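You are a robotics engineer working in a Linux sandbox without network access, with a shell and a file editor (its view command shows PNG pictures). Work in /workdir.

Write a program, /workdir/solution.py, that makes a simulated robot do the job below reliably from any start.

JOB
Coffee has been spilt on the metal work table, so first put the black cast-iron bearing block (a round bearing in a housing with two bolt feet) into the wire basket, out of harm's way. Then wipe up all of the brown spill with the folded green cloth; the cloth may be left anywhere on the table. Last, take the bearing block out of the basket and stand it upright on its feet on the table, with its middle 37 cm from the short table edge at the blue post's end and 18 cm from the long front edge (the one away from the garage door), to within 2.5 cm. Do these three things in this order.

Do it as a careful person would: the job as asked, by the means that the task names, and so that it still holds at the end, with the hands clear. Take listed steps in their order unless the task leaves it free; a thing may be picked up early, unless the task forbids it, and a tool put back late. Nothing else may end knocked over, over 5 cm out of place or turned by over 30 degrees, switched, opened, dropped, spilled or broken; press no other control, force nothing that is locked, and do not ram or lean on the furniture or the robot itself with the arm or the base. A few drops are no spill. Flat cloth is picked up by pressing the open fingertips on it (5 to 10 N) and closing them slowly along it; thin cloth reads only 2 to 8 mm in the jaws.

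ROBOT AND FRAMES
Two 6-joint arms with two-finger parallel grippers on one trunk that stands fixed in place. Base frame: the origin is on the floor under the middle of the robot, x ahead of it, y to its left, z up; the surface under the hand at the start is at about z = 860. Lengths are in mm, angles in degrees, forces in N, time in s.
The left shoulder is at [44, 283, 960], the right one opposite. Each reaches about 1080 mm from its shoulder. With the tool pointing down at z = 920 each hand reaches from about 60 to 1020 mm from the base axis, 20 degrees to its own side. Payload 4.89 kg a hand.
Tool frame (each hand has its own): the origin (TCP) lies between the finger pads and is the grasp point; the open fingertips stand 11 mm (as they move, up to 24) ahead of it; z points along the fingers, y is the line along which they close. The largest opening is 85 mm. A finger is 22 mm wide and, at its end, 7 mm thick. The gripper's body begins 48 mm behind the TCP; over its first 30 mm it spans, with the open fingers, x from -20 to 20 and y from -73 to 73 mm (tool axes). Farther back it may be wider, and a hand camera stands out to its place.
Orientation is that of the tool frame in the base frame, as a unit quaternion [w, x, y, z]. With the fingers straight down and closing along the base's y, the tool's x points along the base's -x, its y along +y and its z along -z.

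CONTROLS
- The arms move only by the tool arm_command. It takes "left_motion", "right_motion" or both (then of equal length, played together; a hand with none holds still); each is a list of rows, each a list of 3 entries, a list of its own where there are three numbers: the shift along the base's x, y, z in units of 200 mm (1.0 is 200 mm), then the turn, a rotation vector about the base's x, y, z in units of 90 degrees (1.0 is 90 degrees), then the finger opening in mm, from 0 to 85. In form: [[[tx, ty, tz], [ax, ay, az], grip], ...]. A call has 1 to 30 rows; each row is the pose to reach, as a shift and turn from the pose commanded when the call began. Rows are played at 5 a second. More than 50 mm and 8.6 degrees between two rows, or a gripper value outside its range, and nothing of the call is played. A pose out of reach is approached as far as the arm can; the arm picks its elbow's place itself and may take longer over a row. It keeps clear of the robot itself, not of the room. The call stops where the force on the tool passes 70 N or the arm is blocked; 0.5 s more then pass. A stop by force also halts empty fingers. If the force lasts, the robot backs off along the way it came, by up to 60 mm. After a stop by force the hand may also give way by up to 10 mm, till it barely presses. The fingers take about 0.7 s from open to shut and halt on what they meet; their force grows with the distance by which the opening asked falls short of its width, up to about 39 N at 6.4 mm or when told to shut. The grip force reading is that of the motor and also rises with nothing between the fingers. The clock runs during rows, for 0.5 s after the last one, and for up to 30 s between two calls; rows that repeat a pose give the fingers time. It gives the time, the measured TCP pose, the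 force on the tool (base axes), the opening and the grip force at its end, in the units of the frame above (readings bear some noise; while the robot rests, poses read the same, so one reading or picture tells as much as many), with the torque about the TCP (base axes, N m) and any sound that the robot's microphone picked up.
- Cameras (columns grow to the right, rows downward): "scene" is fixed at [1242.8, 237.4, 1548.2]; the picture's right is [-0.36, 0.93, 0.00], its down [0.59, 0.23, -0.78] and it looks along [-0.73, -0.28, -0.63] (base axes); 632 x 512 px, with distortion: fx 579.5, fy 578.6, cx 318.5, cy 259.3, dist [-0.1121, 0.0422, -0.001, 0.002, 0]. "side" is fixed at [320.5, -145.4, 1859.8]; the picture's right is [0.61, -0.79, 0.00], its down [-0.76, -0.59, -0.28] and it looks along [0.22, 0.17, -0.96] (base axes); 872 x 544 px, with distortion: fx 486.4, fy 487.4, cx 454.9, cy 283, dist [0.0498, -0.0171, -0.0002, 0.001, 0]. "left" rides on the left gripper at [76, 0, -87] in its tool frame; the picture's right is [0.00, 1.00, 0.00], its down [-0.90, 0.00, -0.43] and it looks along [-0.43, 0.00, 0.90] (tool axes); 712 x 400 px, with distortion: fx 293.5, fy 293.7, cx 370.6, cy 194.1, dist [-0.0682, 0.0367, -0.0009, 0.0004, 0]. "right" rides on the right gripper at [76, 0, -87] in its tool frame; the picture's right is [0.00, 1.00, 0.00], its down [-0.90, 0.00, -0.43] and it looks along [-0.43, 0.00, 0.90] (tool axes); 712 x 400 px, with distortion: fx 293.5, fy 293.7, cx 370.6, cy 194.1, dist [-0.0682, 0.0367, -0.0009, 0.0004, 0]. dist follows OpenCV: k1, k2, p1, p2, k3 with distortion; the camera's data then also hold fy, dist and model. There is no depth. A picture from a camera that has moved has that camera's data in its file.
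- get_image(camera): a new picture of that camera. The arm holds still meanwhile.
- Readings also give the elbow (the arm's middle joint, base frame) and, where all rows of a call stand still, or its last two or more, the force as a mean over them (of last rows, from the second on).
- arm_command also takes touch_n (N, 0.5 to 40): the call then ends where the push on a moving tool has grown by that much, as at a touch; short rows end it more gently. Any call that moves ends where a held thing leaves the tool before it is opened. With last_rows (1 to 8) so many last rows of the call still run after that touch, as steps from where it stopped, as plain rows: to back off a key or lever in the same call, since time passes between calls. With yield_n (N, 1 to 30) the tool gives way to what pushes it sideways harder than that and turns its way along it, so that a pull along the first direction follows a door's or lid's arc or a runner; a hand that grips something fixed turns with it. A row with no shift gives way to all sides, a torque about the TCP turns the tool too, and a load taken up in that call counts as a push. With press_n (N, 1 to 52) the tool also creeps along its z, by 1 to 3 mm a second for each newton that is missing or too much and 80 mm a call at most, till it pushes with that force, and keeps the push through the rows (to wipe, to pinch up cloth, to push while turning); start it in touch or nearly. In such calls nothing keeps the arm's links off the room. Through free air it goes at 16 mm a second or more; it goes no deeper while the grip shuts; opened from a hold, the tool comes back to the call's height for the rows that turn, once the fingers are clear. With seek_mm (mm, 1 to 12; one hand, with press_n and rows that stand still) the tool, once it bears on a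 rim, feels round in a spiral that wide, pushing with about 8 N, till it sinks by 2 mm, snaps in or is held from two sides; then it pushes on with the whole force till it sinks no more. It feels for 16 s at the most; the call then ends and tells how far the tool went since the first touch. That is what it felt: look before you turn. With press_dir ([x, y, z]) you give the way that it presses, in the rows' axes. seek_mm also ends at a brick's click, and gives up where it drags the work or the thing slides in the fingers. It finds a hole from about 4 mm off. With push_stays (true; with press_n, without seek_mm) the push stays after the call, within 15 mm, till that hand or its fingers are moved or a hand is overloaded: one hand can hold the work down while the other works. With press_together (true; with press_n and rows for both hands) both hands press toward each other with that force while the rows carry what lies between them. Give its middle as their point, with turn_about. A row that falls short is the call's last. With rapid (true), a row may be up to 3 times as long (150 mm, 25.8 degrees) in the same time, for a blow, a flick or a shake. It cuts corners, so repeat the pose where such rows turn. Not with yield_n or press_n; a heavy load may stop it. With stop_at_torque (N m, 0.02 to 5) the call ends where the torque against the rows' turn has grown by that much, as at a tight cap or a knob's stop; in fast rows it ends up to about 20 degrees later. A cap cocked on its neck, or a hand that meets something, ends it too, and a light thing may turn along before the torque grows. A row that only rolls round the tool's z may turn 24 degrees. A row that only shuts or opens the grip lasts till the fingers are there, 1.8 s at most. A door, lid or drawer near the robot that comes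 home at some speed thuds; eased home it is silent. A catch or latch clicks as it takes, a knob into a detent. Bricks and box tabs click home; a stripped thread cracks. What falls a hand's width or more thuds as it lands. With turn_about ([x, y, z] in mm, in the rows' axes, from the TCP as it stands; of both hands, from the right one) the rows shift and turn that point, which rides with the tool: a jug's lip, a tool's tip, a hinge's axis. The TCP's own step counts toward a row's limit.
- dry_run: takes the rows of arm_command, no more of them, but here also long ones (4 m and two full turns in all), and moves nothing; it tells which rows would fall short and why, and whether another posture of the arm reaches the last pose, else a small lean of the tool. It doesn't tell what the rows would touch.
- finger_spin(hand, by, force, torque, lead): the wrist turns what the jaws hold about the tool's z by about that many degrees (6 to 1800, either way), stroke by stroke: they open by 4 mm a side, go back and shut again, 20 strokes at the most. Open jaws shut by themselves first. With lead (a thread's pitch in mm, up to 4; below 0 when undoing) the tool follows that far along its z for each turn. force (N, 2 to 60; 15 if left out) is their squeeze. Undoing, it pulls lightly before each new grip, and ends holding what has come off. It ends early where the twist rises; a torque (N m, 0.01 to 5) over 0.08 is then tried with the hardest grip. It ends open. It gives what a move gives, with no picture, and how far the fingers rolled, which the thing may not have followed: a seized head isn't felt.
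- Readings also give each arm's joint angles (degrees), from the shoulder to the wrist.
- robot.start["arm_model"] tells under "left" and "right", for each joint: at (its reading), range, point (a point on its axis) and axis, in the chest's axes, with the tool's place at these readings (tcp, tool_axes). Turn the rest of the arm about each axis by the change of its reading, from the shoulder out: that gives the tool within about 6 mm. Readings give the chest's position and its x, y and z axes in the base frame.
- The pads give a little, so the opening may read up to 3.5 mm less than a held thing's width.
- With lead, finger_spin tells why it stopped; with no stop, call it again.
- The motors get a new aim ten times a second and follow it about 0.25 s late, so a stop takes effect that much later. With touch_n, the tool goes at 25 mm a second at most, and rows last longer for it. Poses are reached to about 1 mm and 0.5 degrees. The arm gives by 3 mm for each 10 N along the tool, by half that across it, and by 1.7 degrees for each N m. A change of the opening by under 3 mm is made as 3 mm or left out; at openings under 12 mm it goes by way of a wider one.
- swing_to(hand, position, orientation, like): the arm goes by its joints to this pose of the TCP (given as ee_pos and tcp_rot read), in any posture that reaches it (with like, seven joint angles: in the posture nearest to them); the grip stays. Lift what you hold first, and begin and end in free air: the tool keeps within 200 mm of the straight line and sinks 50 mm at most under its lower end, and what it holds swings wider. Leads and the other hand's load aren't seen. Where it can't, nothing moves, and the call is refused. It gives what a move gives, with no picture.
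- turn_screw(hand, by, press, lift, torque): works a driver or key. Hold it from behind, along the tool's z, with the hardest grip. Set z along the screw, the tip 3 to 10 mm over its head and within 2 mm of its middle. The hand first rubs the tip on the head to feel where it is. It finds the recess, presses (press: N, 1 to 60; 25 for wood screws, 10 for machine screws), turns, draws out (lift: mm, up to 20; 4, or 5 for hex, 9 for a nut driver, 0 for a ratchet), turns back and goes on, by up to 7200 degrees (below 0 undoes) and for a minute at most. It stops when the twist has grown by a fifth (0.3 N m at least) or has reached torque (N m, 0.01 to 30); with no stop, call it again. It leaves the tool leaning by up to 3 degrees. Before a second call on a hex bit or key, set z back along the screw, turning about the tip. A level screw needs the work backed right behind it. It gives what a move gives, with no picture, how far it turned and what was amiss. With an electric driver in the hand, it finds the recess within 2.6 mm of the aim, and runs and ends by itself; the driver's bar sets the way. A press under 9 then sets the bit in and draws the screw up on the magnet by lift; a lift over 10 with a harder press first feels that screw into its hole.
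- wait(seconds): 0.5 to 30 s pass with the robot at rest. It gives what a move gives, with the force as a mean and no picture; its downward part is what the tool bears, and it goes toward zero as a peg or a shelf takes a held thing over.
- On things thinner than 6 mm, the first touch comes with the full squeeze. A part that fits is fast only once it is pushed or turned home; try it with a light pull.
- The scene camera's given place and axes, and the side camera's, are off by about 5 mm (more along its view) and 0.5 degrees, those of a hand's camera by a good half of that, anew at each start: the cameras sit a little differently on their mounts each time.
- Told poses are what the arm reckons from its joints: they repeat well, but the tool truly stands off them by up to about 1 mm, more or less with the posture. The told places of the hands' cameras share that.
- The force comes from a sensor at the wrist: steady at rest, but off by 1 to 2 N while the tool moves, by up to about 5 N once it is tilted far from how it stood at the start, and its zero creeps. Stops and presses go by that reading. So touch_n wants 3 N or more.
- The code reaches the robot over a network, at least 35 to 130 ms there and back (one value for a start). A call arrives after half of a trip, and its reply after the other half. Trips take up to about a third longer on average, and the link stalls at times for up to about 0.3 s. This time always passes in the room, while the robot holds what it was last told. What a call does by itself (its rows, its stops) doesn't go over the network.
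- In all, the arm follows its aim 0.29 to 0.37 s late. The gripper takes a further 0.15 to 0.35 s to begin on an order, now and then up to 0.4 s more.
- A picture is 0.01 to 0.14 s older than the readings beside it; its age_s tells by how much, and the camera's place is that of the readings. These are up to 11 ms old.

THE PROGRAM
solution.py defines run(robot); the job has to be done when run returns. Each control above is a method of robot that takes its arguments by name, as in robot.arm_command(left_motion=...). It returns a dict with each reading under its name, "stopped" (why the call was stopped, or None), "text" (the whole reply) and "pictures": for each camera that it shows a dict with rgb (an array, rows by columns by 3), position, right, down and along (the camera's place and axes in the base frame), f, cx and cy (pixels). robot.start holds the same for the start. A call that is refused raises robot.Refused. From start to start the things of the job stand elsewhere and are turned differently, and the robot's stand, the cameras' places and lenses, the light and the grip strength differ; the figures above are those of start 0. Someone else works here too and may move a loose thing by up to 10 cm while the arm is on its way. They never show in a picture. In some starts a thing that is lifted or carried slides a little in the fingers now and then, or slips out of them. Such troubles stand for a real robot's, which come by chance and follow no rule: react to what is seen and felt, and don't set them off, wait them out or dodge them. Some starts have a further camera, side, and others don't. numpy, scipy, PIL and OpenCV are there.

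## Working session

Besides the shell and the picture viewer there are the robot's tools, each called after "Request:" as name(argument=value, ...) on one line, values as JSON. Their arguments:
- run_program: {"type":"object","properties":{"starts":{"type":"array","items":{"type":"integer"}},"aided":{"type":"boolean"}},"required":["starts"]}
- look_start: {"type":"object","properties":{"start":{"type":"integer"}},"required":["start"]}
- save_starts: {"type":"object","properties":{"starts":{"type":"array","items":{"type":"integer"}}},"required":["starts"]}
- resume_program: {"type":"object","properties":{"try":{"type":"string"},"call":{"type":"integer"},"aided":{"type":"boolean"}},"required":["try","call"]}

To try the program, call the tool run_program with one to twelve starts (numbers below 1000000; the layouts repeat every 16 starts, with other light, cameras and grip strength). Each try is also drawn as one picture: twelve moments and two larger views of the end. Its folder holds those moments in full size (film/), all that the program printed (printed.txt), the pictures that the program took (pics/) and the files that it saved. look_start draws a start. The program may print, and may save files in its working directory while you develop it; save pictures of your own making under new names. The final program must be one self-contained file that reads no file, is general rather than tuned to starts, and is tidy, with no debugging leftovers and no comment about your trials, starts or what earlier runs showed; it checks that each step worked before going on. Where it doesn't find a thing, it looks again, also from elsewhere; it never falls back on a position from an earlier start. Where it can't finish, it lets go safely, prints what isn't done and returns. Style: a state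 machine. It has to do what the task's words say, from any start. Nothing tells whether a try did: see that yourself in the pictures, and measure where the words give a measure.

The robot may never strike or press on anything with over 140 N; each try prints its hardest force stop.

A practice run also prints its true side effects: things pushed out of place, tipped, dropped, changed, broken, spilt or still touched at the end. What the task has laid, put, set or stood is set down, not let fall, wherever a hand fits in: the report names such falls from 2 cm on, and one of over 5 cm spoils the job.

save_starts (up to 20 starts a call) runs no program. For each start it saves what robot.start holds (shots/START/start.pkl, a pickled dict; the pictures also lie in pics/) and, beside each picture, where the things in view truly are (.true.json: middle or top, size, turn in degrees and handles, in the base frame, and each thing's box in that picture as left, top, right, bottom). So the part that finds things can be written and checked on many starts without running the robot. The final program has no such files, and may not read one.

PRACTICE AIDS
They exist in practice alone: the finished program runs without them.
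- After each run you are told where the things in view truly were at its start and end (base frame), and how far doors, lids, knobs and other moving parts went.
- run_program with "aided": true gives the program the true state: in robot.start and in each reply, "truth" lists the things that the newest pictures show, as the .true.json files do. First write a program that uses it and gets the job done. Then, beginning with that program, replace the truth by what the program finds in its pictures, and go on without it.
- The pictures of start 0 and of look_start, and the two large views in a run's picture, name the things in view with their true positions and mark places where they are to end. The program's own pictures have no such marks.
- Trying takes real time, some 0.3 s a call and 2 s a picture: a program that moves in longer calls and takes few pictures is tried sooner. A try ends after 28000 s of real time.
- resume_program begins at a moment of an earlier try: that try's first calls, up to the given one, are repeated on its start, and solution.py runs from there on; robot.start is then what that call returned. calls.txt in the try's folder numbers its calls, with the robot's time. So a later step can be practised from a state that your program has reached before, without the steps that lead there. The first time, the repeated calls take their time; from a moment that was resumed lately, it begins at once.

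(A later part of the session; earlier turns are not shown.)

View /workdir/runs/033_start203/film.png

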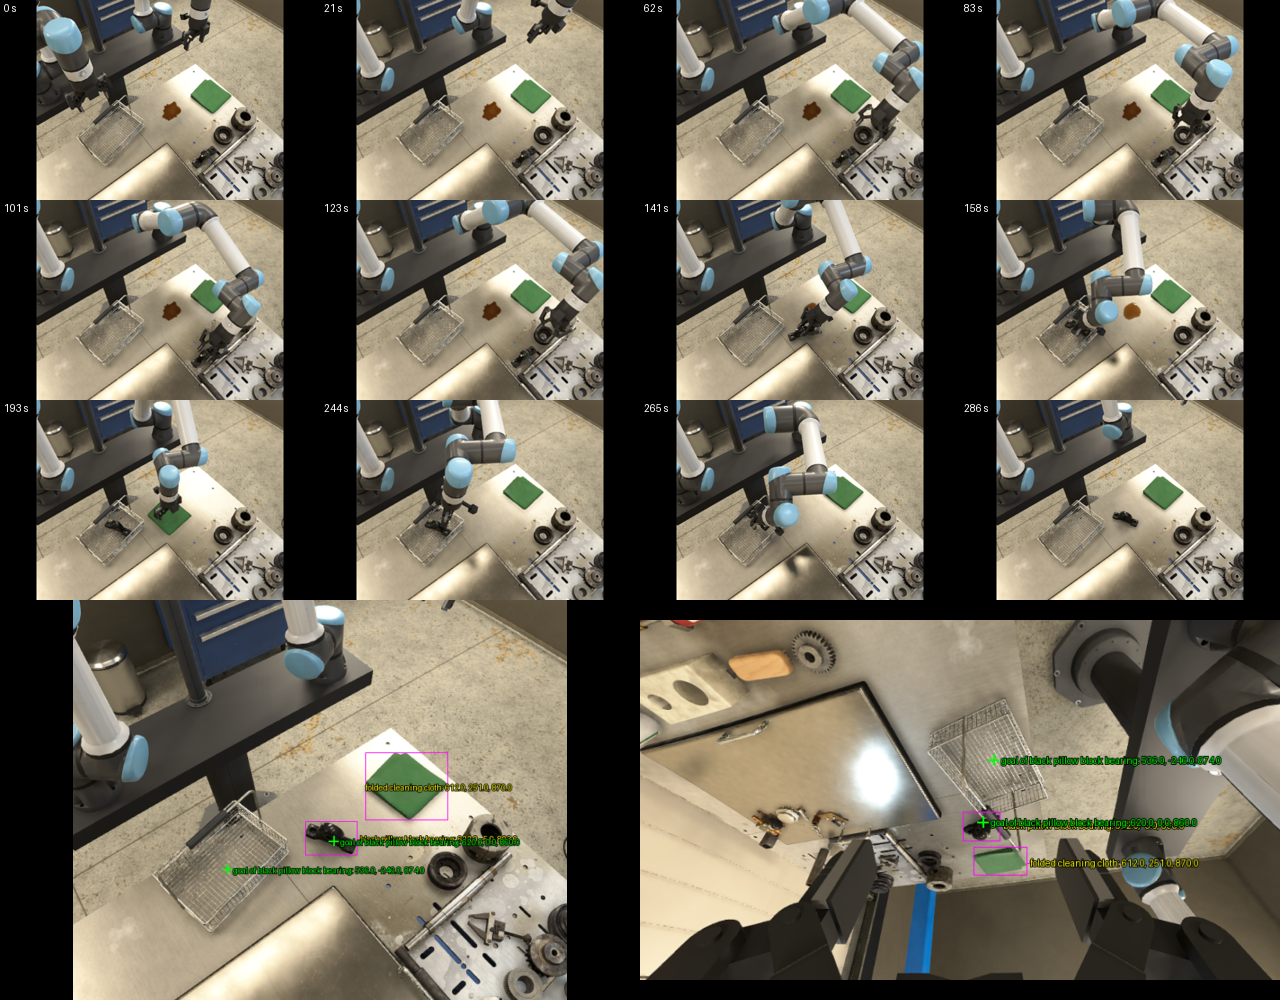

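```bash
cd /workdir && sed -n 520,1000p solution.py
```

```text
    rough, _ = refine(upright, judge, (6, 6, 0, 0, 0, 3), 6)
    return refine(rough, judge, (3, 3, 2, 1.2, 1.2, 1), 10)


def find_basket(views, table):
    """The basket's pose and score, starting from dark bars at the height of its bail."""
    grid = level_grid(table, np.arange(-60, 300, 3.0), np.arange(-1150, -200, 3.0), TABLE_Z + BAIL_HEIGHT)
    tones, seen = np.moveaxis([view.from_above(view.usual - view.tone, grid) for view in views], 1, 0)
    dark = (np.sum(np.clip(tones, 0, 0.8) * seen, 0) / np.maximum(seen.sum(0), 1)).astype(np.float32)
    offsets = level_grid(np.eye(4), np.arange(-66, 67, 3.0), np.arange(-66, 67, 3.0), 0)
    yaws, responses = np.arange(0, 180, 7.5), []
    for yaw in yaws:
        along, across, _ = np.moveaxis(np.abs(offsets @ turn(yaw * UP)), -1, 0)
        bar, around = (along < 48) & (across < 7), (along < 64) & (across < 20) & ((along > 54) | (across > 11))
        responses.append(cv2.filter2D(dark, -1, bar / bar.sum() - around / around.sum()))
    best = np.max(responses, 0)
    peaks = np.argwhere(best == ndimage.maximum_filter(best, 15))
    fits = []
    for i, j in peaks[np.argsort(-best[tuple(peaks.T)])[:12]]:
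        frame = pose(grid[i, j], table[:3, :3] @ turn(yaws[np.argmax(responses, 0)[i, j]] * UP))
        fits.append(settle_basket([view for view in views if view.sees(grid[i, j])] or views, frame))
    return max(fits, key=lambda fit: fit[1])


# ---------------------------------------------------------------- the cloth and the spill

CLOTH_HALF, CLOTH_HEIGHT = np.array([82.0, 82.0]), 20.0
CLOTH_BODY = box([-77, 77], [-77, 77], [3, 17])


def find_cloth(view, table):
    """The pose of the largest green patch, taken as a square pad, or None."""
    grid = level_grid(table, np.arange(-100, 520, 3.0), np.arange(-1000, 100, 3.0), TABLE_Z + 15)
    pale, seen = view.from_above(view.pale, grid)
    patches = blobs(seen & (pale < np.median(view.pale) - 0.25), 700)
    if not patches:
        return None
    centre, _, yaw = cv2.minAreaRect(grid[patches[0]][:, :2].astype(np.float32))

    def judge(frames, width):
        return contrast(view, view.pale, frames, outline(view, frames[0], [CLOTH_BODY], 8.0), max(width, 5.0), 0.4)

    frame, score = refine(pose([*centre, TABLE_Z], turn(yaw * UP)), judge, (15, 15, 0, 0, 0, 6))
    return frame if score > 0.4 else None


def find_spill(view, table):
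    """The brown points on the free front of the table."""
    grid = level_grid(table, np.arange(8, 330, 2.0), np.arange(-800, -8, 2.0), TABLE_Z)
    colour, seen = view.from_above(view.colour, grid)
    if not seen.any():
        return np.zeros((0, 3))
    tint = colour - np.median(colour[seen], 0)
    brown = seen & (tint[..., 0] - tint[..., 2] > 0.25) & (tint[..., 0] - tint[..., 1] > 0.08)
    return grid[np.any([np.zeros_like(brown)] + blobs(brown, 4), 0)]


# ---------------------------------------------------------------- the room

# In the table's frame: where the block is to stand, and where the cloth is left.
SPOT, CLOTH_REST = (180, -370, 0), (170, -115, 0)
# Zones to keep out of at the back of the table, in its frame: least x, least y, greatest y, height.
LID = (276, -855, -433, 26)
CROWD = [LID, (485, -855, -433, 55), (290, -1500, -855, 70), (366, -258, -166, 25), (365, -140, 0, 66),
         (472, -433, 0, 28), (540, -1500, 0, 220)]
BLOCK_ENDS = box([-55, 0, 55], [0], [-25])
BLOCK_BALLS = np.array([(x, y, -23, 10) for x in (-53, 53) for y in (-7, 7)]
                       + [(x, 0, -20, 13) for x in (-36, -12, 12, 36)]
                       + [(x, 0, z, 13) for x in (-17, 17) for z in (-3, 15)] + [(0, 0, 18, 13), (0, 8, 0, 13)], float)


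def rectangle_gap(x, y, half):
    """Signed distance from a rectangle's border, below 0 inside."""
    dx, dy = np.abs(x) - half[0], np.abs(y) - half[1]
    return np.minimum(np.maximum(dx, dy), 0) + np.sqrt(np.maximum(dx, 0) ** 2 + np.maximum(dy, 0) ** 2)


def coordinates(frame, points):
    return np.moveaxis(to_local(frame, points).astype(np.float32), -1, 0)


def length(*parts):
    return np.sqrt(sum(part ** 2 for part in parts))


def zone_gap(zone, x, y, z=0.0):
    front, right, left, height = zone
    return length(np.maximum(front - x, 0), np.maximum(np.maximum(right - y, y - left), 0), np.maximum(z - height, 0))


class Room:
    """What has been found so far, and how much room it leaves."""

    def __init__(self, table, basket, cloth, spill):
        self.table, self.basket, self.cloth, self.spill = table, basket, cloth, spill
        self.spot = apply(table, [SPOT])[0]

    def wall_gap(self, points):
        """Level distance from the basket's walls, below 0 inside."""
        x, y, _ = coordinates(self.basket, points)
        return rectangle_gap(x, y, BASKET_HALF)

    def ground(self, points):
        """The height of the table, the steel lid or the basket's floor under points."""
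        floor = points[..., 2] - (coordinates(self.basket, points)[2] - BASKET_FLOOR) / self.basket[2, 2]
        on_lid = zone_gap(LID, *coordinates(self.table, points)[:2]) == 0
        return np.where(self.wall_gap(points) < 0, floor, TABLE_Z + LID[3] * on_lid)

    def height(self, block):
        """How far the block's lowest point is above what is under it."""
        return float(apply(block, BLOCK_CORNERS)[:, 2].min() - self.ground(block[:3, 3]))

    def edge_gap(self, points):
        """Level distance from the table's front and short edges, below 0 beyond them."""
        x, y, _ = coordinates(self.table, points)
        return np.minimum(x, -y)

    def crowd_gap(self, points):
        """Level distance from the crowded back of the table."""
        x, y, _ = coordinates(self.table, points)
        return np.minimum.reduce([zone_gap(zone, x, y) for zone in CROWD])

    def cloth_gap(self, points):
        x, y, _ = coordinates(self.cloth, points)
        return rectangle_gap(x, y, CLOTH_HALF)

    def spill_gap(self, points):
        if len(self.spill) == 0:
            return np.full(points.shape[:-1], np.inf)
        centre = self.spill.mean(0)
        return length(*np.moveaxis(points - centre, -1, 0)[:2]) - np.linalg.norm(self.spill - centre, axis=1).max()

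    def gap(self, points):
        """Distance from the basket's wires, the cloth and the things at the back of the table."""
        x, y, z = coordinates(self.basket, points)
        walls = length(rectangle_gap(x, y, BASKET_HALF), np.maximum(z - BASKET_RIM, 0)) - 3
        bail = length(rectangle_gap(x, np.maximum(z, 0), (BAIL_HALF - 20, BAIL_HEIGHT - 20)) - 20, y) - 4
        grip = length(np.maximum(np.abs(x) - 50, 0), y, z - BAIL_HEIGHT) - 8
        x, y, z = coordinates(self.table, points)
        cloth = length(np.maximum(self.cloth_gap(points), 0), np.maximum(z - CLOTH_HEIGHT, 0))
        return np.minimum.reduce([walls, bail, grip, cloth] + [zone_gap(zone, x, y, z) for zone in CROWD])

    def without_black_parts(self, view):
        """A view in which the bail's grip doesn't count and the lid's seal hardly does: both look like the block."""
        front, right, left, height = LID
        grip = apply(self.basket, box(np.linspace(-48, 48, 13), [0], [BAIL_HEIGHT]))
        seal = apply(self.table, np.vstack([box([front + 11], np.arange(left - 11, right, -10), [height / 2]),
                                            box(np.arange(front + 11, 560, 10), [left - 11], [height / 2])]))
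        return view.behind(np.insert(grip, 3, 14, 1)).behind(np.insert(seal, 3, 14, 1), 0.35)

    def note_spill(self, brown):
        """The spill is now the brown seen on the bare table, and what the cloth hides of the former one."""
        bare = (self.cloth_gap(brown) > 8) & (self.wall_gap(brown) > 0) & (self.crowd_gap(brown) > 5)
        self.spill = np.vstack([brown[bare], self.spill[self.cloth_gap(self.spill) <= 8]])

    def cloth_in_way(self):
        return self.cloth_gap(self.spot) < 90

    def in_basket(self, blocks):
        return self.wall_gap(apply(blocks, BLOCK_BALLS[:, :3])).max(-1) < 0

    def harbours(self, blocks):
        """Whether the block may be put down there for a while."""
        centres, ends = blocks[:, :3, 3], apply(blocks, BLOCK_ENDS)
        free = np.min([self.crowd_gap(ends), self.spill_gap(ends), self.cloth_gap(ends), self.wall_gap(ends)], 0)
        return (free.min(1) > 25) & (self.edge_gap(centres) > 80) & (np.linalg.norm(centres - self.spot, axis=1) > 70)

    def block_room(self, blocks):
        return (self.gap(apply(blocks, BLOCK_BALLS[:, :3])) - BLOCK_BALLS[:, 3]).min(-1)

    def hand_room(self, arm, tools, opening):
        """The least distance of hand and arm from anything; below 0 also where the arm can't reach."""
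        spare, links = arm.solve(tools)
        room, reached = np.full(spare.shape, -50.0), spare > 10
        balls = np.vstack([finger_balls(opening), palm_balls(opening)])
        centres = np.concatenate([apply(tools[reached], balls[:, :3]), links[reached]], -2)
        radii = np.r_[balls[:, 3], np.full(links.shape[-2], ARM_RADIUS)]
        lowest = (centres[..., 2] - radii).min(-1) - self.ground(tools[reached][:, :3, 3])
        room[reached] = np.minimum((self.gap(centres) - radii).min(-1), 4 * lowest)
        return room


# ---------------------------------------------------------------- grasps

STANDOFF = 130.0


class Grasp:
    """A hand's hold on the block: the tool's pose in the block's frame, the width there and the opening to come with.

    A light hold is good for dragging or tipping the block, not for carrying it.
    """

    def __init__(self, hand, tool, width, opening, light=False):
        self.hand, self.tool, self.width, self.opening, self.light = hand, tool, width, opening, light


def grasp_pose(centre, closing, down, lean, depth):
    """The tool with its jaws along one axis, leant about it away from a downward direction."""
    closing = np.array(closing, float)
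    down = down - (down @ closing) * closing
    down /= np.linalg.norm(down)
    rotation = turn(-lean * closing) @ np.column_stack([np.cross(closing, down), closing, down])
    return backed(pose(centre, rotation), depth)


def stands(block, within=45):
    return block[2, 2] > np.cos(np.radians(within))


def lies(block):
    return abs(block[2, 1]) > np.cos(np.radians(45))


def levelled(block):
    """The rotation in which the block is carried: upright, or flat on the face that it lies on."""
    if lies(block):
        return turn(heading(block[:3, 0]) * UP) @ turn([ATTITUDES[1 if block[2, 1] > 0 else 2][0], 0, 0])
    return turn((heading(block[:3, 1]) - 90) * UP)


def grasps_of(block, leans):
    """Holds across the housing's faces or, on a lying block, from its sole to its crown."""
    down = -levelled(block)[2]
    if lies(block):
        up = np.sign(block[2, 1])
        return [Grasp(hand, grasp_pose([0, 9 * up, -1.5], [0, 0, side], down, lean, 4), 61, 82)
                for hand in HANDS for side in (-1, 1) for lean in leans]
    return [Grasp(hand, grasp_pose([0, 4.5, 0], [0, side, 0], down, lean, 8), 31, 48)
            for hand in HANDS for side in (-1, 1) for lean in leans]


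def access(room, arms, grasp, blocks):
    """The room that the open hand has on its way in to the block, and out again."""
    tools = blocks @ grasp.tool
    return np.min([room.hand_room(arms[grasp.hand], backed(tools, back), grasp.opening)
                   for back in np.linspace(0, STANDOFF, 9)], 0)


def settled(room, block):
    """The block level on the ground under it."""
    return resting(block[:3, 3], levelled(block), float(room.ground(block[:3, 3])))


# ---------------------------------------------------------------- nudging a fallen block

PAD_RIM = box([-11, 0, 11], [0], tip_reach(60) - np.arange(36))


def round_pinch(hand, block, side, lean):
    """A light hold with the pads' rims on both sides of the round housing, just above where it flares."""
    if lies(block):
        up = np.sign(block[2, 1])
        down, aside = np.array([0, -up, 0]), 2.5 - 9 * up
    else:
        down, aside = -UP, -8 * np.sign(side * lean)
    tool = grasp_pose([0, aside, 0], [side, 0, 0], down, lean, tip_reach(60))
    _, ys, zs = apply(tool, PAD_RIM).T
    return Grasp(hand, shifted(tool, (2 - zs[np.abs(ys) < 11].min()) * UP), 60, 80, light=True)


def pinches(block):
    """All sorts of light holds, also with the jaws tipped sideways: on the housing, and on a lying block's feet."""
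    leans = range(-48, 49, 12)
    ways = [(hand, side, lean) for hand in HANDS for side in (-1, 1) for lean in leans]
    holds = grasps_of(block, leans) + [round_pinch(hand, block, side, lean) for hand, side, lean in ways]
    if lies(block):
        down = np.array([0, -np.sign(block[2, 1]), 0])
        feet = [Grasp(hand, grasp_pose([end, 0, -24.5], [0, 0, side], down, lean, tip_reach(14)), 15, 36)
                for hand, side, lean in ways for end in (-50, 50)]
        holds += [foot for foot in feet if foot.tool[0, 2] * np.sign(foot.tool[0, 3]) < 0.3]
    return [Grasp(hold.hand, hold.tool @ pose(rotation=turn([tip, 0, 0])), hold.width, hold.opening, light=True)
            for hold in holds for tip in ((-10, 0, 10) if hold.width > 50 else (-22, -11, 0, 11, 22))]


def righting_grasps(block):
    """The light holds that come from the side of a lying block's crown."""
    return [round_pinch(hand, block, side, -30 * side * np.sign(block[2, 1])) for hand in HANDS for side in (-1, 1)]


def righting_way(blocks):
    """The poses of lying blocks as they roll over the lower edge of their soles till they would fall on their feet."""
    up = np.sign(blocks[0, 2, 1])
    roll = np.degrees(np.arctan2(blocks[0, 2, 1], blocks[0, 2, 2])) - 12 * up
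    edge = np.array([0, -16 * up, -BORE_HEIGHT])
    return [blocks @ pose(edge, turn([-share * roll, 0, 0])) @ pose(-edge) for share in np.linspace(0, 1, 7)]


def righting_room(room, arms, grasp, blocks):
    """The room there is for standing lying blocks up where they lie."""
    way = righting_way(blocks)
    free = [access(room, arms, grasp, way[0]), access(room, arms, grasp, way[-1]),
            room.block_room(way[-1]), room.edge_gap(way[-1][:, :3, 3]) - 45, room.wall_gap(blocks[:, :3, 3])]
    return np.min(free + [room.hand_room(arms[grasp.hand], step @ grasp.tool, grasp.width) for step in way[2:-1]], 0)


def plan_righting(room, arms, block):
    """A light hold and the way for standing the block up where it lies, or None."""
    blocks = settled(room, block)[None]
    options = righting_grasps(block) if lies(block) and angle(block, blocks[0]) < 15 else []
    free, grasp = max(((righting_room(room, arms, grasp, blocks)[0], grasp) for grasp in options),
                      key=lambda option: option[0], default=(0, None))
    return (grasp, [step[0] for step in righting_way(blocks)]) if free > 4 else None


def step_counts(free):
    """For each cell of a grid: the number of steps from its middle through free cells."""
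    steps = np.full(free.shape, np.inf)
    steps[tuple(np.array(free.shape) // 2)] = 0
    neighbours = ndimage.generate_binary_structure(3, 2)
    for count in range(1, 60):
        steps[free & np.isinf(steps) & ndimage.binary_dilation(np.isfinite(steps), neighbours)] = count
    return steps


def plan_drag(room, arms, block):
    """A light hold and the way for dragging a hemmed-in block to where a firm hold has more room, or None."""
    def measure(function, cells):
        values = np.full(cells.shape, -np.inf)
        values[cells] = in_chunks(function, rests[cells])
        return values

    def ease(blocks):
        firm = np.max([access(room, arms, grasp, blocks) for grasp in grasps_of(block, (40, 25))], 0)
        along_bail = np.abs(blocks[:, :3, 0] @ room.basket[:3, 0]) * room.in_basket(blocks)
        return np.minimum(firm, 18) - 40 * along_bail ** 2

    start = settled(room, block)
    index = np.moveaxis(np.indices((29, 29, 33)), 0, -1)
    moves = np.insert((index - (14, 14, 16)) * (8, 8, 7.5), [2, 2, 2], 0, -1)
    rests = varied(start, moves.reshape(-1, 6)).reshape(*index.shape[:3], 4, 4)
    free = room.edge_gap(rests[..., :3, 3]) > min(room.edge_gap(start[:3, 3]) - 1, 30)
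    block_rooms = measure(room.block_room, free)
    free = np.isfinite(step_counts(block_rooms > np.clip(room.block_room(start) - 2, -8, 5)))
    gains = measure(ease, free & (index % 2 == 0).all(-1) & (block_rooms > 4)) - ease(start[None])[0]
    holds = pinches(block)
    rooms = np.array([access(room, arms, hold, block[None])[0] for hold in holds])
    fitting = [k for k in np.argsort(-rooms) if rooms[k] > -4]
    least, best = np.inf, None
    for k in fitting[::len(fitting) // 40 + 1]:
        hold = holds[k]
        hand_rooms = measure(lambda part: room.hand_room(arms[hold.hand], part @ hold.tool, hold.width), free)
        steps = step_counts(hand_rooms > min(rooms[k] - 1, 3))
        risk = 0.6 * max(12 - rooms[k], 0) ** 2 + 80 * (hold.width > 50 and not lies(block))
        costs = np.where(gains > 3, steps - 3 * gains + risk, np.inf)
        costs[measure(lambda part: access(room, arms, hold, part), costs < least) < min(rooms[k], 1)] = np.inf
        if costs.min() < least:
            least, best = costs.min(), (hold, steps, index.reshape(-1, 3)[costs.argmin()])
    if best is None:
        return None
    hold, steps, end = best
    way = [end]
    while steps[tuple(way[0])] > 0:
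        before = index[(steps == steps[tuple(way[0])] - 1) & (np.sum((index - way[0]) ** 2, -1) <= 2)]
        way.insert(0, before[np.argmin(np.sum((before - (14, 14, 16)) ** 2, 1))])
    return hold, [rests[tuple(cell)] for cell in way]


# ---------------------------------------------------------------- planning a carry

STEP, YAW_STEP = 16.0, 15.0
LIFTS = np.array([15.0, 29.0, 51.0, 73.0, 96.0, 112.0])
TURN_COST, LEG_COST, REGRASP_COST = 1.3, 60.0, 1500.0


def tightness(room, least, easy):
    """0 with ample room, 1 with the least that will do, infinite with less."""
    return np.where(room < least, np.inf, np.clip((easy - room) / (easy - least), 0, 1) ** 2)


def block_cost(room, blocks):
    """What each mm costs with the block there: the more, the worse a slip would end or the less room it has."""
    centres = blocks[:, :3, 3]
    ends = apply(blocks, BLOCK_ENDS)
    height = centres[:, 2] + (BLOCK_CORNERS @ blocks[0, 2, :3]).min() - room.ground(ends).max(1)
    walls, high = room.wall_gap(ends), np.clip((height - 15) / 50, 0, 1)
    inside = walls.max(1) < 0
    brink = np.clip(1 - room.edge_gap(centres) / (60 + 50 * high), 0, 2) ** 2
    cost = 1 + 4 * high + 3 * (~inside & (walls.min(1) < 10)) + 25 * brink * ~inside
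    cost += 2 * (room.spill_gap(ends).min(1) < 20) + 4 * (room.cloth_gap(ends).min(1) < 10)
    cost += 4 * high * (room.crowd_gap(ends).min(1) < 20) + 6 * tightness(room.block_room(blocks), 9, 22)
    return np.where(height < 10, np.inf, cost)


def hand_cost(room, arms, grasp, blocks):
    return 6 * tightness(room.hand_room(arms[grasp.hand], blocks @ grasp.tool, grasp.width), 6, 22)


def in_chunks(function, poses):
    return np.concatenate([np.zeros(0)] + [function(poses[k:k + 4000]) for k in range(0, len(poses), 4000)])


class CarryPlanner:
    """Searches a lattice of block poses, one layer for each grasp, for the safest way to where it should rest."""

    def __init__(self, room, arms, block, grasps, held=False):
        self.room, self.arms, self.block, self.grasps, self.held = room, arms, block, grasps, held
        frame = pose([*room.basket[:2, 3], TABLE_Z], turn(heading(room.basket[:3, 0]) * UP))
        steps = np.arange(-44, 45) * STEP
        places = level_grid(frame, steps, steps, TABLE_Z)
        x, y, _ = coordinates(room.table, places)
        wanted = np.array([to_local(room.table, point) for point in (block[:3, 3], frame[:3, 3], room.spot)])
        cells = np.argwhere((x > -30) & (x < max(wanted[:, 0].max() + 20, 340))
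                            & (y > wanted[:, 1].min() - 200) & (y < min(wanted[:, 1].max() + 110, 0)))
        yaws = np.arange(0, 360, YAW_STEP)
        level = levelled(block)
        turns = frame[:3, :3] @ turn((yaws - heading(level[:3, 0]))[:, None] * UP) @ level
        cell, lift, yaw = np.indices((len(cells), len(LIFTS), len(yaws))).reshape(3, -1)
        self.sole = -(BLOCK_CORNERS @ level[2]).min()
        poses = pose(places[tuple(cells[cell].T)] + (LIFTS[lift] + self.sole)[:, None] * UP, turns[yaw])
        cost = in_chunks(lambda part: block_cost(room, part), poses)
        free = np.isfinite(cost)
        self.poses, self.index = poses[free], np.column_stack([cells[cell], lift, yaw])[free]
        self.costs = [cost[free] + in_chunks(lambda part: hand_cost(room, arms, grasp, part), self.poses)
                      for grasp in grasps]

    def links(self):
        """Pairs of neighbouring poses and the distances between them."""
        turns = int(360 / YAW_STEP)
        numbers = np.full((*(self.index[:, :2].max(0) + 2), len(LIFTS) + 1, turns), -1)
        numbers[tuple(self.index.T)] = np.arange(len(self.index))
        moves = [(x, y, 0, spin) for x, y in ((1, 0), (0, 1), (1, 1), (1, -1)) for spin in (-1, 0, 1)]
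        pairs = []
        for move in moves + [(0, 0, 0, 1), (0, 0, 1, 0)]:
            x, y, lift, yaw = (self.index + move).T
            others = numbers[x, y, lift, yaw % turns]
            a = np.flatnonzero(others >= 0)
            shift = np.linalg.norm(self.poses[a, :3, 3] - self.poses[others[a], :3, 3], axis=1)
            pairs.append((a, others[a], np.hypot(shift, move[3] * YAW_STEP * TURN_COST)))
        return [np.concatenate(column) for column in zip(*pairs)]

    def lowered(self, poses):
        centres = poses[..., :3, 3]
        return shifted(poses, (self.room.ground(centres) + self.sole - centres[..., 2])[..., None] * UP)

    def rest_cost(self, grasp, rests):
        room = np.minimum(access(self.room, self.arms, grasp, rests), self.room.block_room(rests) - 3)
        return 600 * tightness(room, 6, 20)

    def start_links(self, grasp, cost):
        """Lattice poses that the block can be brought to first, and at what cost."""
        start = pose(self.block[:3, 3], levelled(self.block))
        ease = 0 if self.held else 600 * tightness(access(self.room, self.arms, grasp, self.block[None])[0], 2, 16)
        offsets = self.poses[:, :3, 3] - start[:3, 3]
        aside, rise = length(*offsets.T[:2]), offsets[:, 2]
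        near = np.flatnonzero((aside < 2.5 * STEP) & (rise > (-12 if self.held else 5)) & np.isfinite(cost))
        turned = np.linalg.norm(turn_between(start, self.poses[near]), axis=1) if len(near) else near
        effort = ease + 20 * aside[near] + 10 * turned + 8 * np.abs(rise[near])
        return near[turned < 32], effort[turned < 32]

    def plan(self, goal_cost):
        """The first grasp and the block's way with it, or None if there is no way.

        goal_cost tells for resting poses what it costs to end there. Other grasps may take over on the way.
        """
        room, count = self.room, len(self.poses)
        a, b, lengths = self.links()
        low = np.flatnonzero(self.poses[:, 2, 3] - self.lowered(self.poses)[:, 2, 3] < 23)
        rests = self.lowered(self.poses[low])
        wish = goal_cost(rests)
        relay = room.harbours(rests) & (self.index[low, :2].sum(1) % 2 == 0) & (len(self.grasps) > 1)
        stations = len(self.grasps) * count + np.arange(len(low))
        source = len(self.grasps) * count + len(low)
        edges, ends = [], []
        for layer, (grasp, cost) in enumerate(zip(self.grasps, self.costs)):
            first = layer * count
            rest = np.full(len(low), np.inf)
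            useful = (relay | np.isfinite(wish)) & np.isfinite(cost[low])
            rest[useful] = in_chunks(lambda part: self.rest_cost(grasp, part), rests[useful])
            near, effort = self.start_links(grasp, cost)
            edges += [(first + a, first + b, lengths * (cost[a] + cost[b]) / 2),
                      (stations[relay], first + low[relay], rest[relay] + REGRASP_COST / 2),
                      (np.full(len(near), source), first + near, effort + 1e5)]
            ends.append((first + low, rest + wish))
        tails, heads, weights = [np.concatenate(column) for column in zip(*edges)]
        keep = np.isfinite(weights)
        graph = coo_matrix((weights[keep], (tails[keep], heads[keep])), shape=(source + 1,) * 2)
        totals, before = dijkstra(graph.tocsr(), directed=False, indices=source, return_predecessors=True)
        goals, extras = [np.concatenate(column) for column in zip(*ends)]
        if len(goals) == 0 or np.isinf(totals[goals] + extras).all():
            return None
```

```bash
cd /workdir && sed -n 1000,1300p solution.py
```

```text
            return None
        chain = [goals[np.argmin(totals[goals] + extras)]]
        while before[chain[0]] != source:
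            chain.insert(0, before[chain[0]])
        layer = chain[0] // count
        legs = next((k for k, node in enumerate(chain) if node // count != layer), len(chain))
        return self.grasps[layer], self.poses[np.array(chain[:legs]) % count]

    def straightened(self, grasp, way):
        """The cheapest choice of corners out of a way's poses."""
        totals, before = [0.0], [0]
        for end in range(1, len(way)):
            legs = [between(way[start], way[end], 7.0, 4.0) for start in range(end)]
            poses = np.concatenate(legs)
            costs = block_cost(self.room, poses) + hand_cost(self.room, self.arms, grasp, poses)
            means = [part.mean() for part in np.split(costs, np.cumsum([len(leg) for leg in legs])[:-1])]
            means[-1] = min(means[-1], 50.0)
            options = [totals[start] + LEG_COST + means[start] * (1 + np.hypot(
                distance(way[start], way[end]), TURN_COST * angle(way[start], way[end]))) for start in range(end)]
            totals.append(min(options))
            before.append(int(np.argmin(options)))
        corners = [len(way) - 1]
        while corners[0]:
            corners.insert(0, before[corners[0]])
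        return [way[k] for k in corners]


# ---------------------------------------------------------------- planning an empty hand's way

def free_way(room, arm, start, target, opening, block, trail):
    """Corners of a short way for an empty hand that keeps clear of things, or None."""
    nodes = [start, target] + list(trail)
    for end in (start, target):
        nodes += [backed(end, 70), backed(end, 150)]
        nodes += [shifted(end, (height - end[2, 3]) * UP) for height in (1130, 1200) if height > end[2, 3]]
    for x, y in ((480, arm.base[1] / 2), (650, arm.base[1] / 4)):
        nodes.append(pose([x, y, 1190], tool_turn(heading([x, y] - arm.base[:2]), 15)))

    def clearance(tools):
        free = room.hand_room(arm, tools, opening)
        if block is None:
            return free
        return np.minimum(free, np.linalg.norm(tools[:, :3, 3] - block[:3, 3], axis=1) - 85)

    rooms = clearance(np.array(nodes))
    lengths = np.zeros((len(nodes), len(nodes)))
    for i, j in zip(*np.triu_indices(len(nodes), 1)):
        least = clearance(between(nodes[i], nodes[j], 10.0, 4.0)).min()
        if least >= min(12, rooms[i] - 2 if i < 2 else 12, rooms[j] - 2 if j < 2 else 12):
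            span = np.hypot(distance(nodes[i], nodes[j]), 3 * angle(nodes[i], nodes[j]))
            lengths[i, j] = 100 + span * (1 + 2 * np.clip(1 - least / 45, 0, 2))
    totals, before = dijkstra(lengths, directed=False, indices=1, return_predecessors=True)
    if np.isinf(totals[0]):
        return None
    way = [before[0]]
    while way[-1] != 1:
        way.append(before[way[-1]])
    return [nodes[k] for k in way]


# ---------------------------------------------------------------- moving and looking

class Setback(Exception):
    """A step didn't come out as it should."""


def bumped(stopped):
    """Whether a move was stopped for another reason than a thing coming away from the fingers."""
    return bool(stopped) and "left the tool" not in stopped


class Body:
    """The robot's latest readings, its moves and its cameras."""

    def __init__(self, robot):
        self.robot, self.reading = robot, robot.start
        self.arms = {hand: Arm(robot.start, hand) for hand in HANDS}
        self.openings = dict.fromkeys(HANDS, 85.0)
        self.mounts = {hand: [] for hand in HANDS}
        self.trails = {hand: [] for hand in HANDS}

    def tool(self, hand):
        w, x, y, z = self.reading[hand + "_tcp_rot"]
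        return pose(self.reading[hand + "_ee_pos"], Rotation.from_quat([x, y, z, w]).as_matrix())

    def width(self, hand):
        return float(np.clip(self.reading[hand + "_gripper_width"], 0, 85))

    def lift_force(self, hand):
        return float(self.reading[hand + "_contact_force"][2])

    def play(self, hand, poses, **options):
        """Runs through poses, one to a row, and tells why the robot stopped, if it did."""
        for first in range(0, len(poses), 30):
            now = self.tool(hand)
            rows = [[((aim[:3, 3] - now[:3, 3]) / 200).tolist(), (turn_between(now, aim) / 90).tolist(),
                     self.openings[hand]] for aim in poses[first:first + 30]]
            self.reading = self.robot.arm_command(**{hand + "_motion": rows}, **options)
            if self.reading["stopped"]:
                break
        return self.reading["stopped"]

    def move(self, hand, target, speed=200.0, **options):
        """Goes straight to a pose, easing in and out."""
        start = self.tool(hand)
        self.trails[hand] = self.trails[hand][-5:] + [start]
        rows = max(distance(start, target) / (speed / 5), angle(start, target) / min(speed / 20, 7.5))
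        count = int(np.ceil(rows)) + (0 if options else 2)
        paces = np.minimum(np.minimum(np.arange(count) + 1, count - np.arange(count)), 1 if options else 3)
        share = (np.cumsum(paces) / paces.sum())[:, None]
        poses = varied(start, share * np.r_[target[:3, 3] - start[:3, 3], turn_between(start, target)])
        return self.play(hand, poses, **options)

    def go(self, hand, target, speed=200.0):
        """A move through free air, which has to arrive."""
        for _ in range(2):
            stopped = self.move(hand, target, speed)
            if bumped(stopped):
                raise Setback(f"the {hand} hand was stopped: {stopped}")
            if distance(self.tool(hand), target) < 8:
                return
        raise Setback(f"the {hand} hand didn't arrive")

    def swing(self, hand, target):
        """Draws back, rises above the basket and goes to a pose by the joints."""
        self.move(hand, backed(self.tool(hand), 80), 80)
        self.move(hand, shifted(self.tool(hand), max(0, 1250 - self.tool(hand)[2, 3]) * UP), 80)
        x, y, z, w = Rotation.from_matrix(target[:3, :3]).as_quat().tolist()
        self.reading = self.robot.swing_to(hand=hand, position=target[:3, 3].tolist(), orientation=[w, x, y, z],
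                                           like=list(self.robot.start[hand + "_joint angles"]))

    def grip(self, hand, opening):
        if opening != self.openings[hand]:
            self.openings[hand] = float(opening)
            self.play(hand, [self.tool(hand)] * 6)

    def balls(self, camera):
        """Both arms as balls that hide things from a camera."""
        balls = []
        for hand in HANDS:
            tool, own = self.tool(hand), hand == camera
            parts = np.vstack([finger_balls(self.width(hand)), palm_balls(self.width(hand))])
            parts = parts[parts[:, 0] < 45] if own else parts
            _, links = self.arms[hand].solve(tool)
            balls += [np.column_stack([apply(tool, parts[:, :3]), parts[:, 3] + (2 if own else 15)]),
                      np.column_stack([links, np.full(len(links), ARM_RADIUS + 15)])]
        return np.vstack(balls)

    def look(self, camera):
        """A new view with the arms masked out; a hand's camera is corrected by where it sees its own fingers."""
        picture = self.robot.get_image(camera=camera)["pictures"][camera]
        if camera not in HANDS:
            return View(picture).behind(self.balls(camera))
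        tool, known = self.tool(camera), self.mounts[camera]
        if len(known) < 3 and self.width(camera) > 80:
            error = mount_error(picture, tool, self.width(camera))
            known += [] if error is None else [error]
        return View(picture, tool[:3, :3] @ np.median(known or [np.zeros(3)], 0)).behind(self.balls(camera))


# ---------------------------------------------------------------- the job

PARKED = {"right": camera_pose([480, -640, 1340], 75, 48), "left": camera_pose([470, 480, 1320], -80, 60)}
SURVEYS = [("right", (530, -380, 1400), 14), ("right", (540, -170, 1380), 12),
           ("left", (600, 90, 1280), 14), ("left", (560, 260, 1330), 8)]
SURVEY_SHIFTS = np.array([(0, 0, 0), (-50, -60, 10), (30, 50, -30)])
TASKS = ["put the bearing block into the basket", "wipe up the spill", "stand the bearing block on its spot",
         "take the hands away"]
STOW, WIPE, STAND = range(3)
CARRY_SPEED, BLOCK_WEIGHT = 110.0, 6.7
SURE_BLOCK, LIKELY_BLOCK, SURE_BASKET, LIKELY_BASKET = 0.55, 0.45, 0.55, 0.5


def other(hand):
    return HANDS[1 - HANDS.index(hand)]


class Job:
    """The state machine. Each state is a method that checks its own result and returns the next state."""

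    def __init__(self, robot):
        self.robot, self.body = robot, Body(robot)
        self.task = STOW
        self.room = None
        self.block = None       # the block's pose, where it is known
        self.hints = []         # places to look for it
        self.set_down = False   # whether it was last left by a gentle touch
        self.grasp = None       # the planned hold
        self.hold = None        # the tool's real pose in the block's frame, while it is held
        self.way = []           # the block's poses still to go through
        self.load = 0.0         # the latest force reading with the block's weight; it drifts as the hand turns
        self.surveyed = False   # whether the room is still as the last survey found it
        self.surveys = 0
        # Each camera's error as a share of its distance; it grows with each alarm, so that false ones die out.
        self.doubts = {"left": 0.025, "right": 0.025, "scene": 0.033}

    def run(self):
        """Goes from state to state. Any fault leads to recover, and too many visits to one state to give_up."""
        state, visits = self.survey, {}
        limits = {self.survey: 20, self.recover: 10, self.wipe: 12}
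        while state is not None:
            visits[state] = visits.get(state, 0) + 1
            if visits[state] > limits.get(state, 60):
                state = self.give_up
            try:
                state = state()
            except Exception as fault:
                print(f"Setback in {state.__name__}: {fault!r}")
                state = None if state == self.give_up else self.recover

    # ------------------------------------------------------------ getting about

    def bring(self, hand, target):
        """Brings an empty hand to a pose, around what is on the table."""
        body, now = self.body, self.body.tool(hand)
        if distance(now, target) < 5 and angle(now, target) < 2:
            return
        way = [target] if self.room is None else free_way(
            self.room, body.arms[hand], now, target, body.width(hand), self.block, body.trails[hand])
        if way is None:
            raise Setback(f"no free way for the {hand} hand")
        for corner in way:
            body.go(hand, corner)

    def travel(self, hand, target):
        """Parks the other hand, then brings this one to a pose."""
        self.bring(other(hand), PARKED[other(hand)])
        self.bring(hand, target)

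    def withdraw(self):
        """Parks both hands, the lower one first, by the joints if there is no straight way."""
        for hand in sorted(HANDS, key=lambda hand: self.body.tool(hand)[2, 3]):
            try:
                self.bring(hand, PARKED[hand])
            except Setback:
                self.body.swing(hand, PARKED[hand])

    def look(self, hand):
        """A view for finding the block, with other black things masked out."""
        return self.room.without_black_parts(self.body.look(hand))

    def look_at(self, spot, wish):
        """A close view of a spot from a free place with a clear sight, or None; wish(yaw, pitch) adds to its cost."""
        options = [(hand, yaw, pitch, far) for hand in HANDS for yaw in range(-180, 180, 20)
                   for pitch in (10, 25, 40) for far in (260, 330, 400)]
        costs = []
        for hand, yaw, pitch, far in options:
            tool = aimed_pose(spot, far, yaw, pitch)
            sight = np.linspace(apply(tool, [CAMERA_AT])[0], spot, 30)
            free = self.room.hand_room(self.body.arms[hand], tool[None], 85)[0]
            hidden = 12 * max(0, 35 - self.room.gap(sight[sight[:, 2] > TABLE_Z + 110]).min())
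            effort = 0.25 * distance(self.body.tool(hand), tool) + 0.5 * angle(self.body.tool(hand), tool)
            costs.append(far + hidden + effort + wish(yaw, pitch) if free > 30 else np.inf)
        if np.isinf(min(costs)):
            return None
        hand, yaw, pitch, far = options[int(np.argmin(costs))]
        self.travel(hand, aimed_pose(spot, far, yaw, pitch))
        return self.look(hand)

    def basket_moved(self, hand):
        """Whether a hand's camera, or else the scene camera, shows the basket at a new place, which is then noted."""
        known, views, scores = self.room.basket, [], []
        for camera in (hand, "scene"):
            views.append(self.body.look(camera))
            basket, score = follow_basket(views[-1], known)
            scores.append(score)
            if score > LIKELY_BASKET:
                break
        else:
            places = [find_basket([view], self.room.table)[0] for view in views]
            means = [np.mean([follow_basket(view, place)[1] for view in views]) for place in places]
            basket = places[np.argmax(means)] if max(means) > max(np.mean(scores) + 0.12, 0.42) else known
        turned = abs(np.sin(np.radians(heading(basket[:3, 0]) - heading(known[:3, 0]))))
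        doubt = self.doubts[camera] * np.linalg.norm(views[-1].place - known[:3, 3])
        if max(distance(basket, known), BAIL_HALF * turned) > doubt:
            self.room.basket, self.surveyed = basket, False
            self.doubts[camera] *= 1.3
        return not self.surveyed

    def ground(self, point):
        return float(self.room.ground(point))

    # ------------------------------------------------------------ finding things

    def survey(self):
        """Looks over the table from above, each time from somewhat other places."""
        if self.room is None:
            for hand in HANDS:
                tool = self.body.tool(hand)
                self.body.go(hand, shifted(tool, max(0, 1200 - tool[2, 3]) * UP))
        shift = SURVEY_SHIFTS[self.surveys % len(SURVEY_SHIFTS)]
        self.surveys += 1
        views = []
        for hand, place, pitch in SURVEYS:
            self.travel(hand, camera_pose(place + shift, 0, pitch))
            self.body.grip(hand, 85)
            views.append(self.body.look(hand))
        table = find_table(views) if self.room is None else self.room.table
        if table is None:
            return self.survey
        basket, score = find_basket(views, table)
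```

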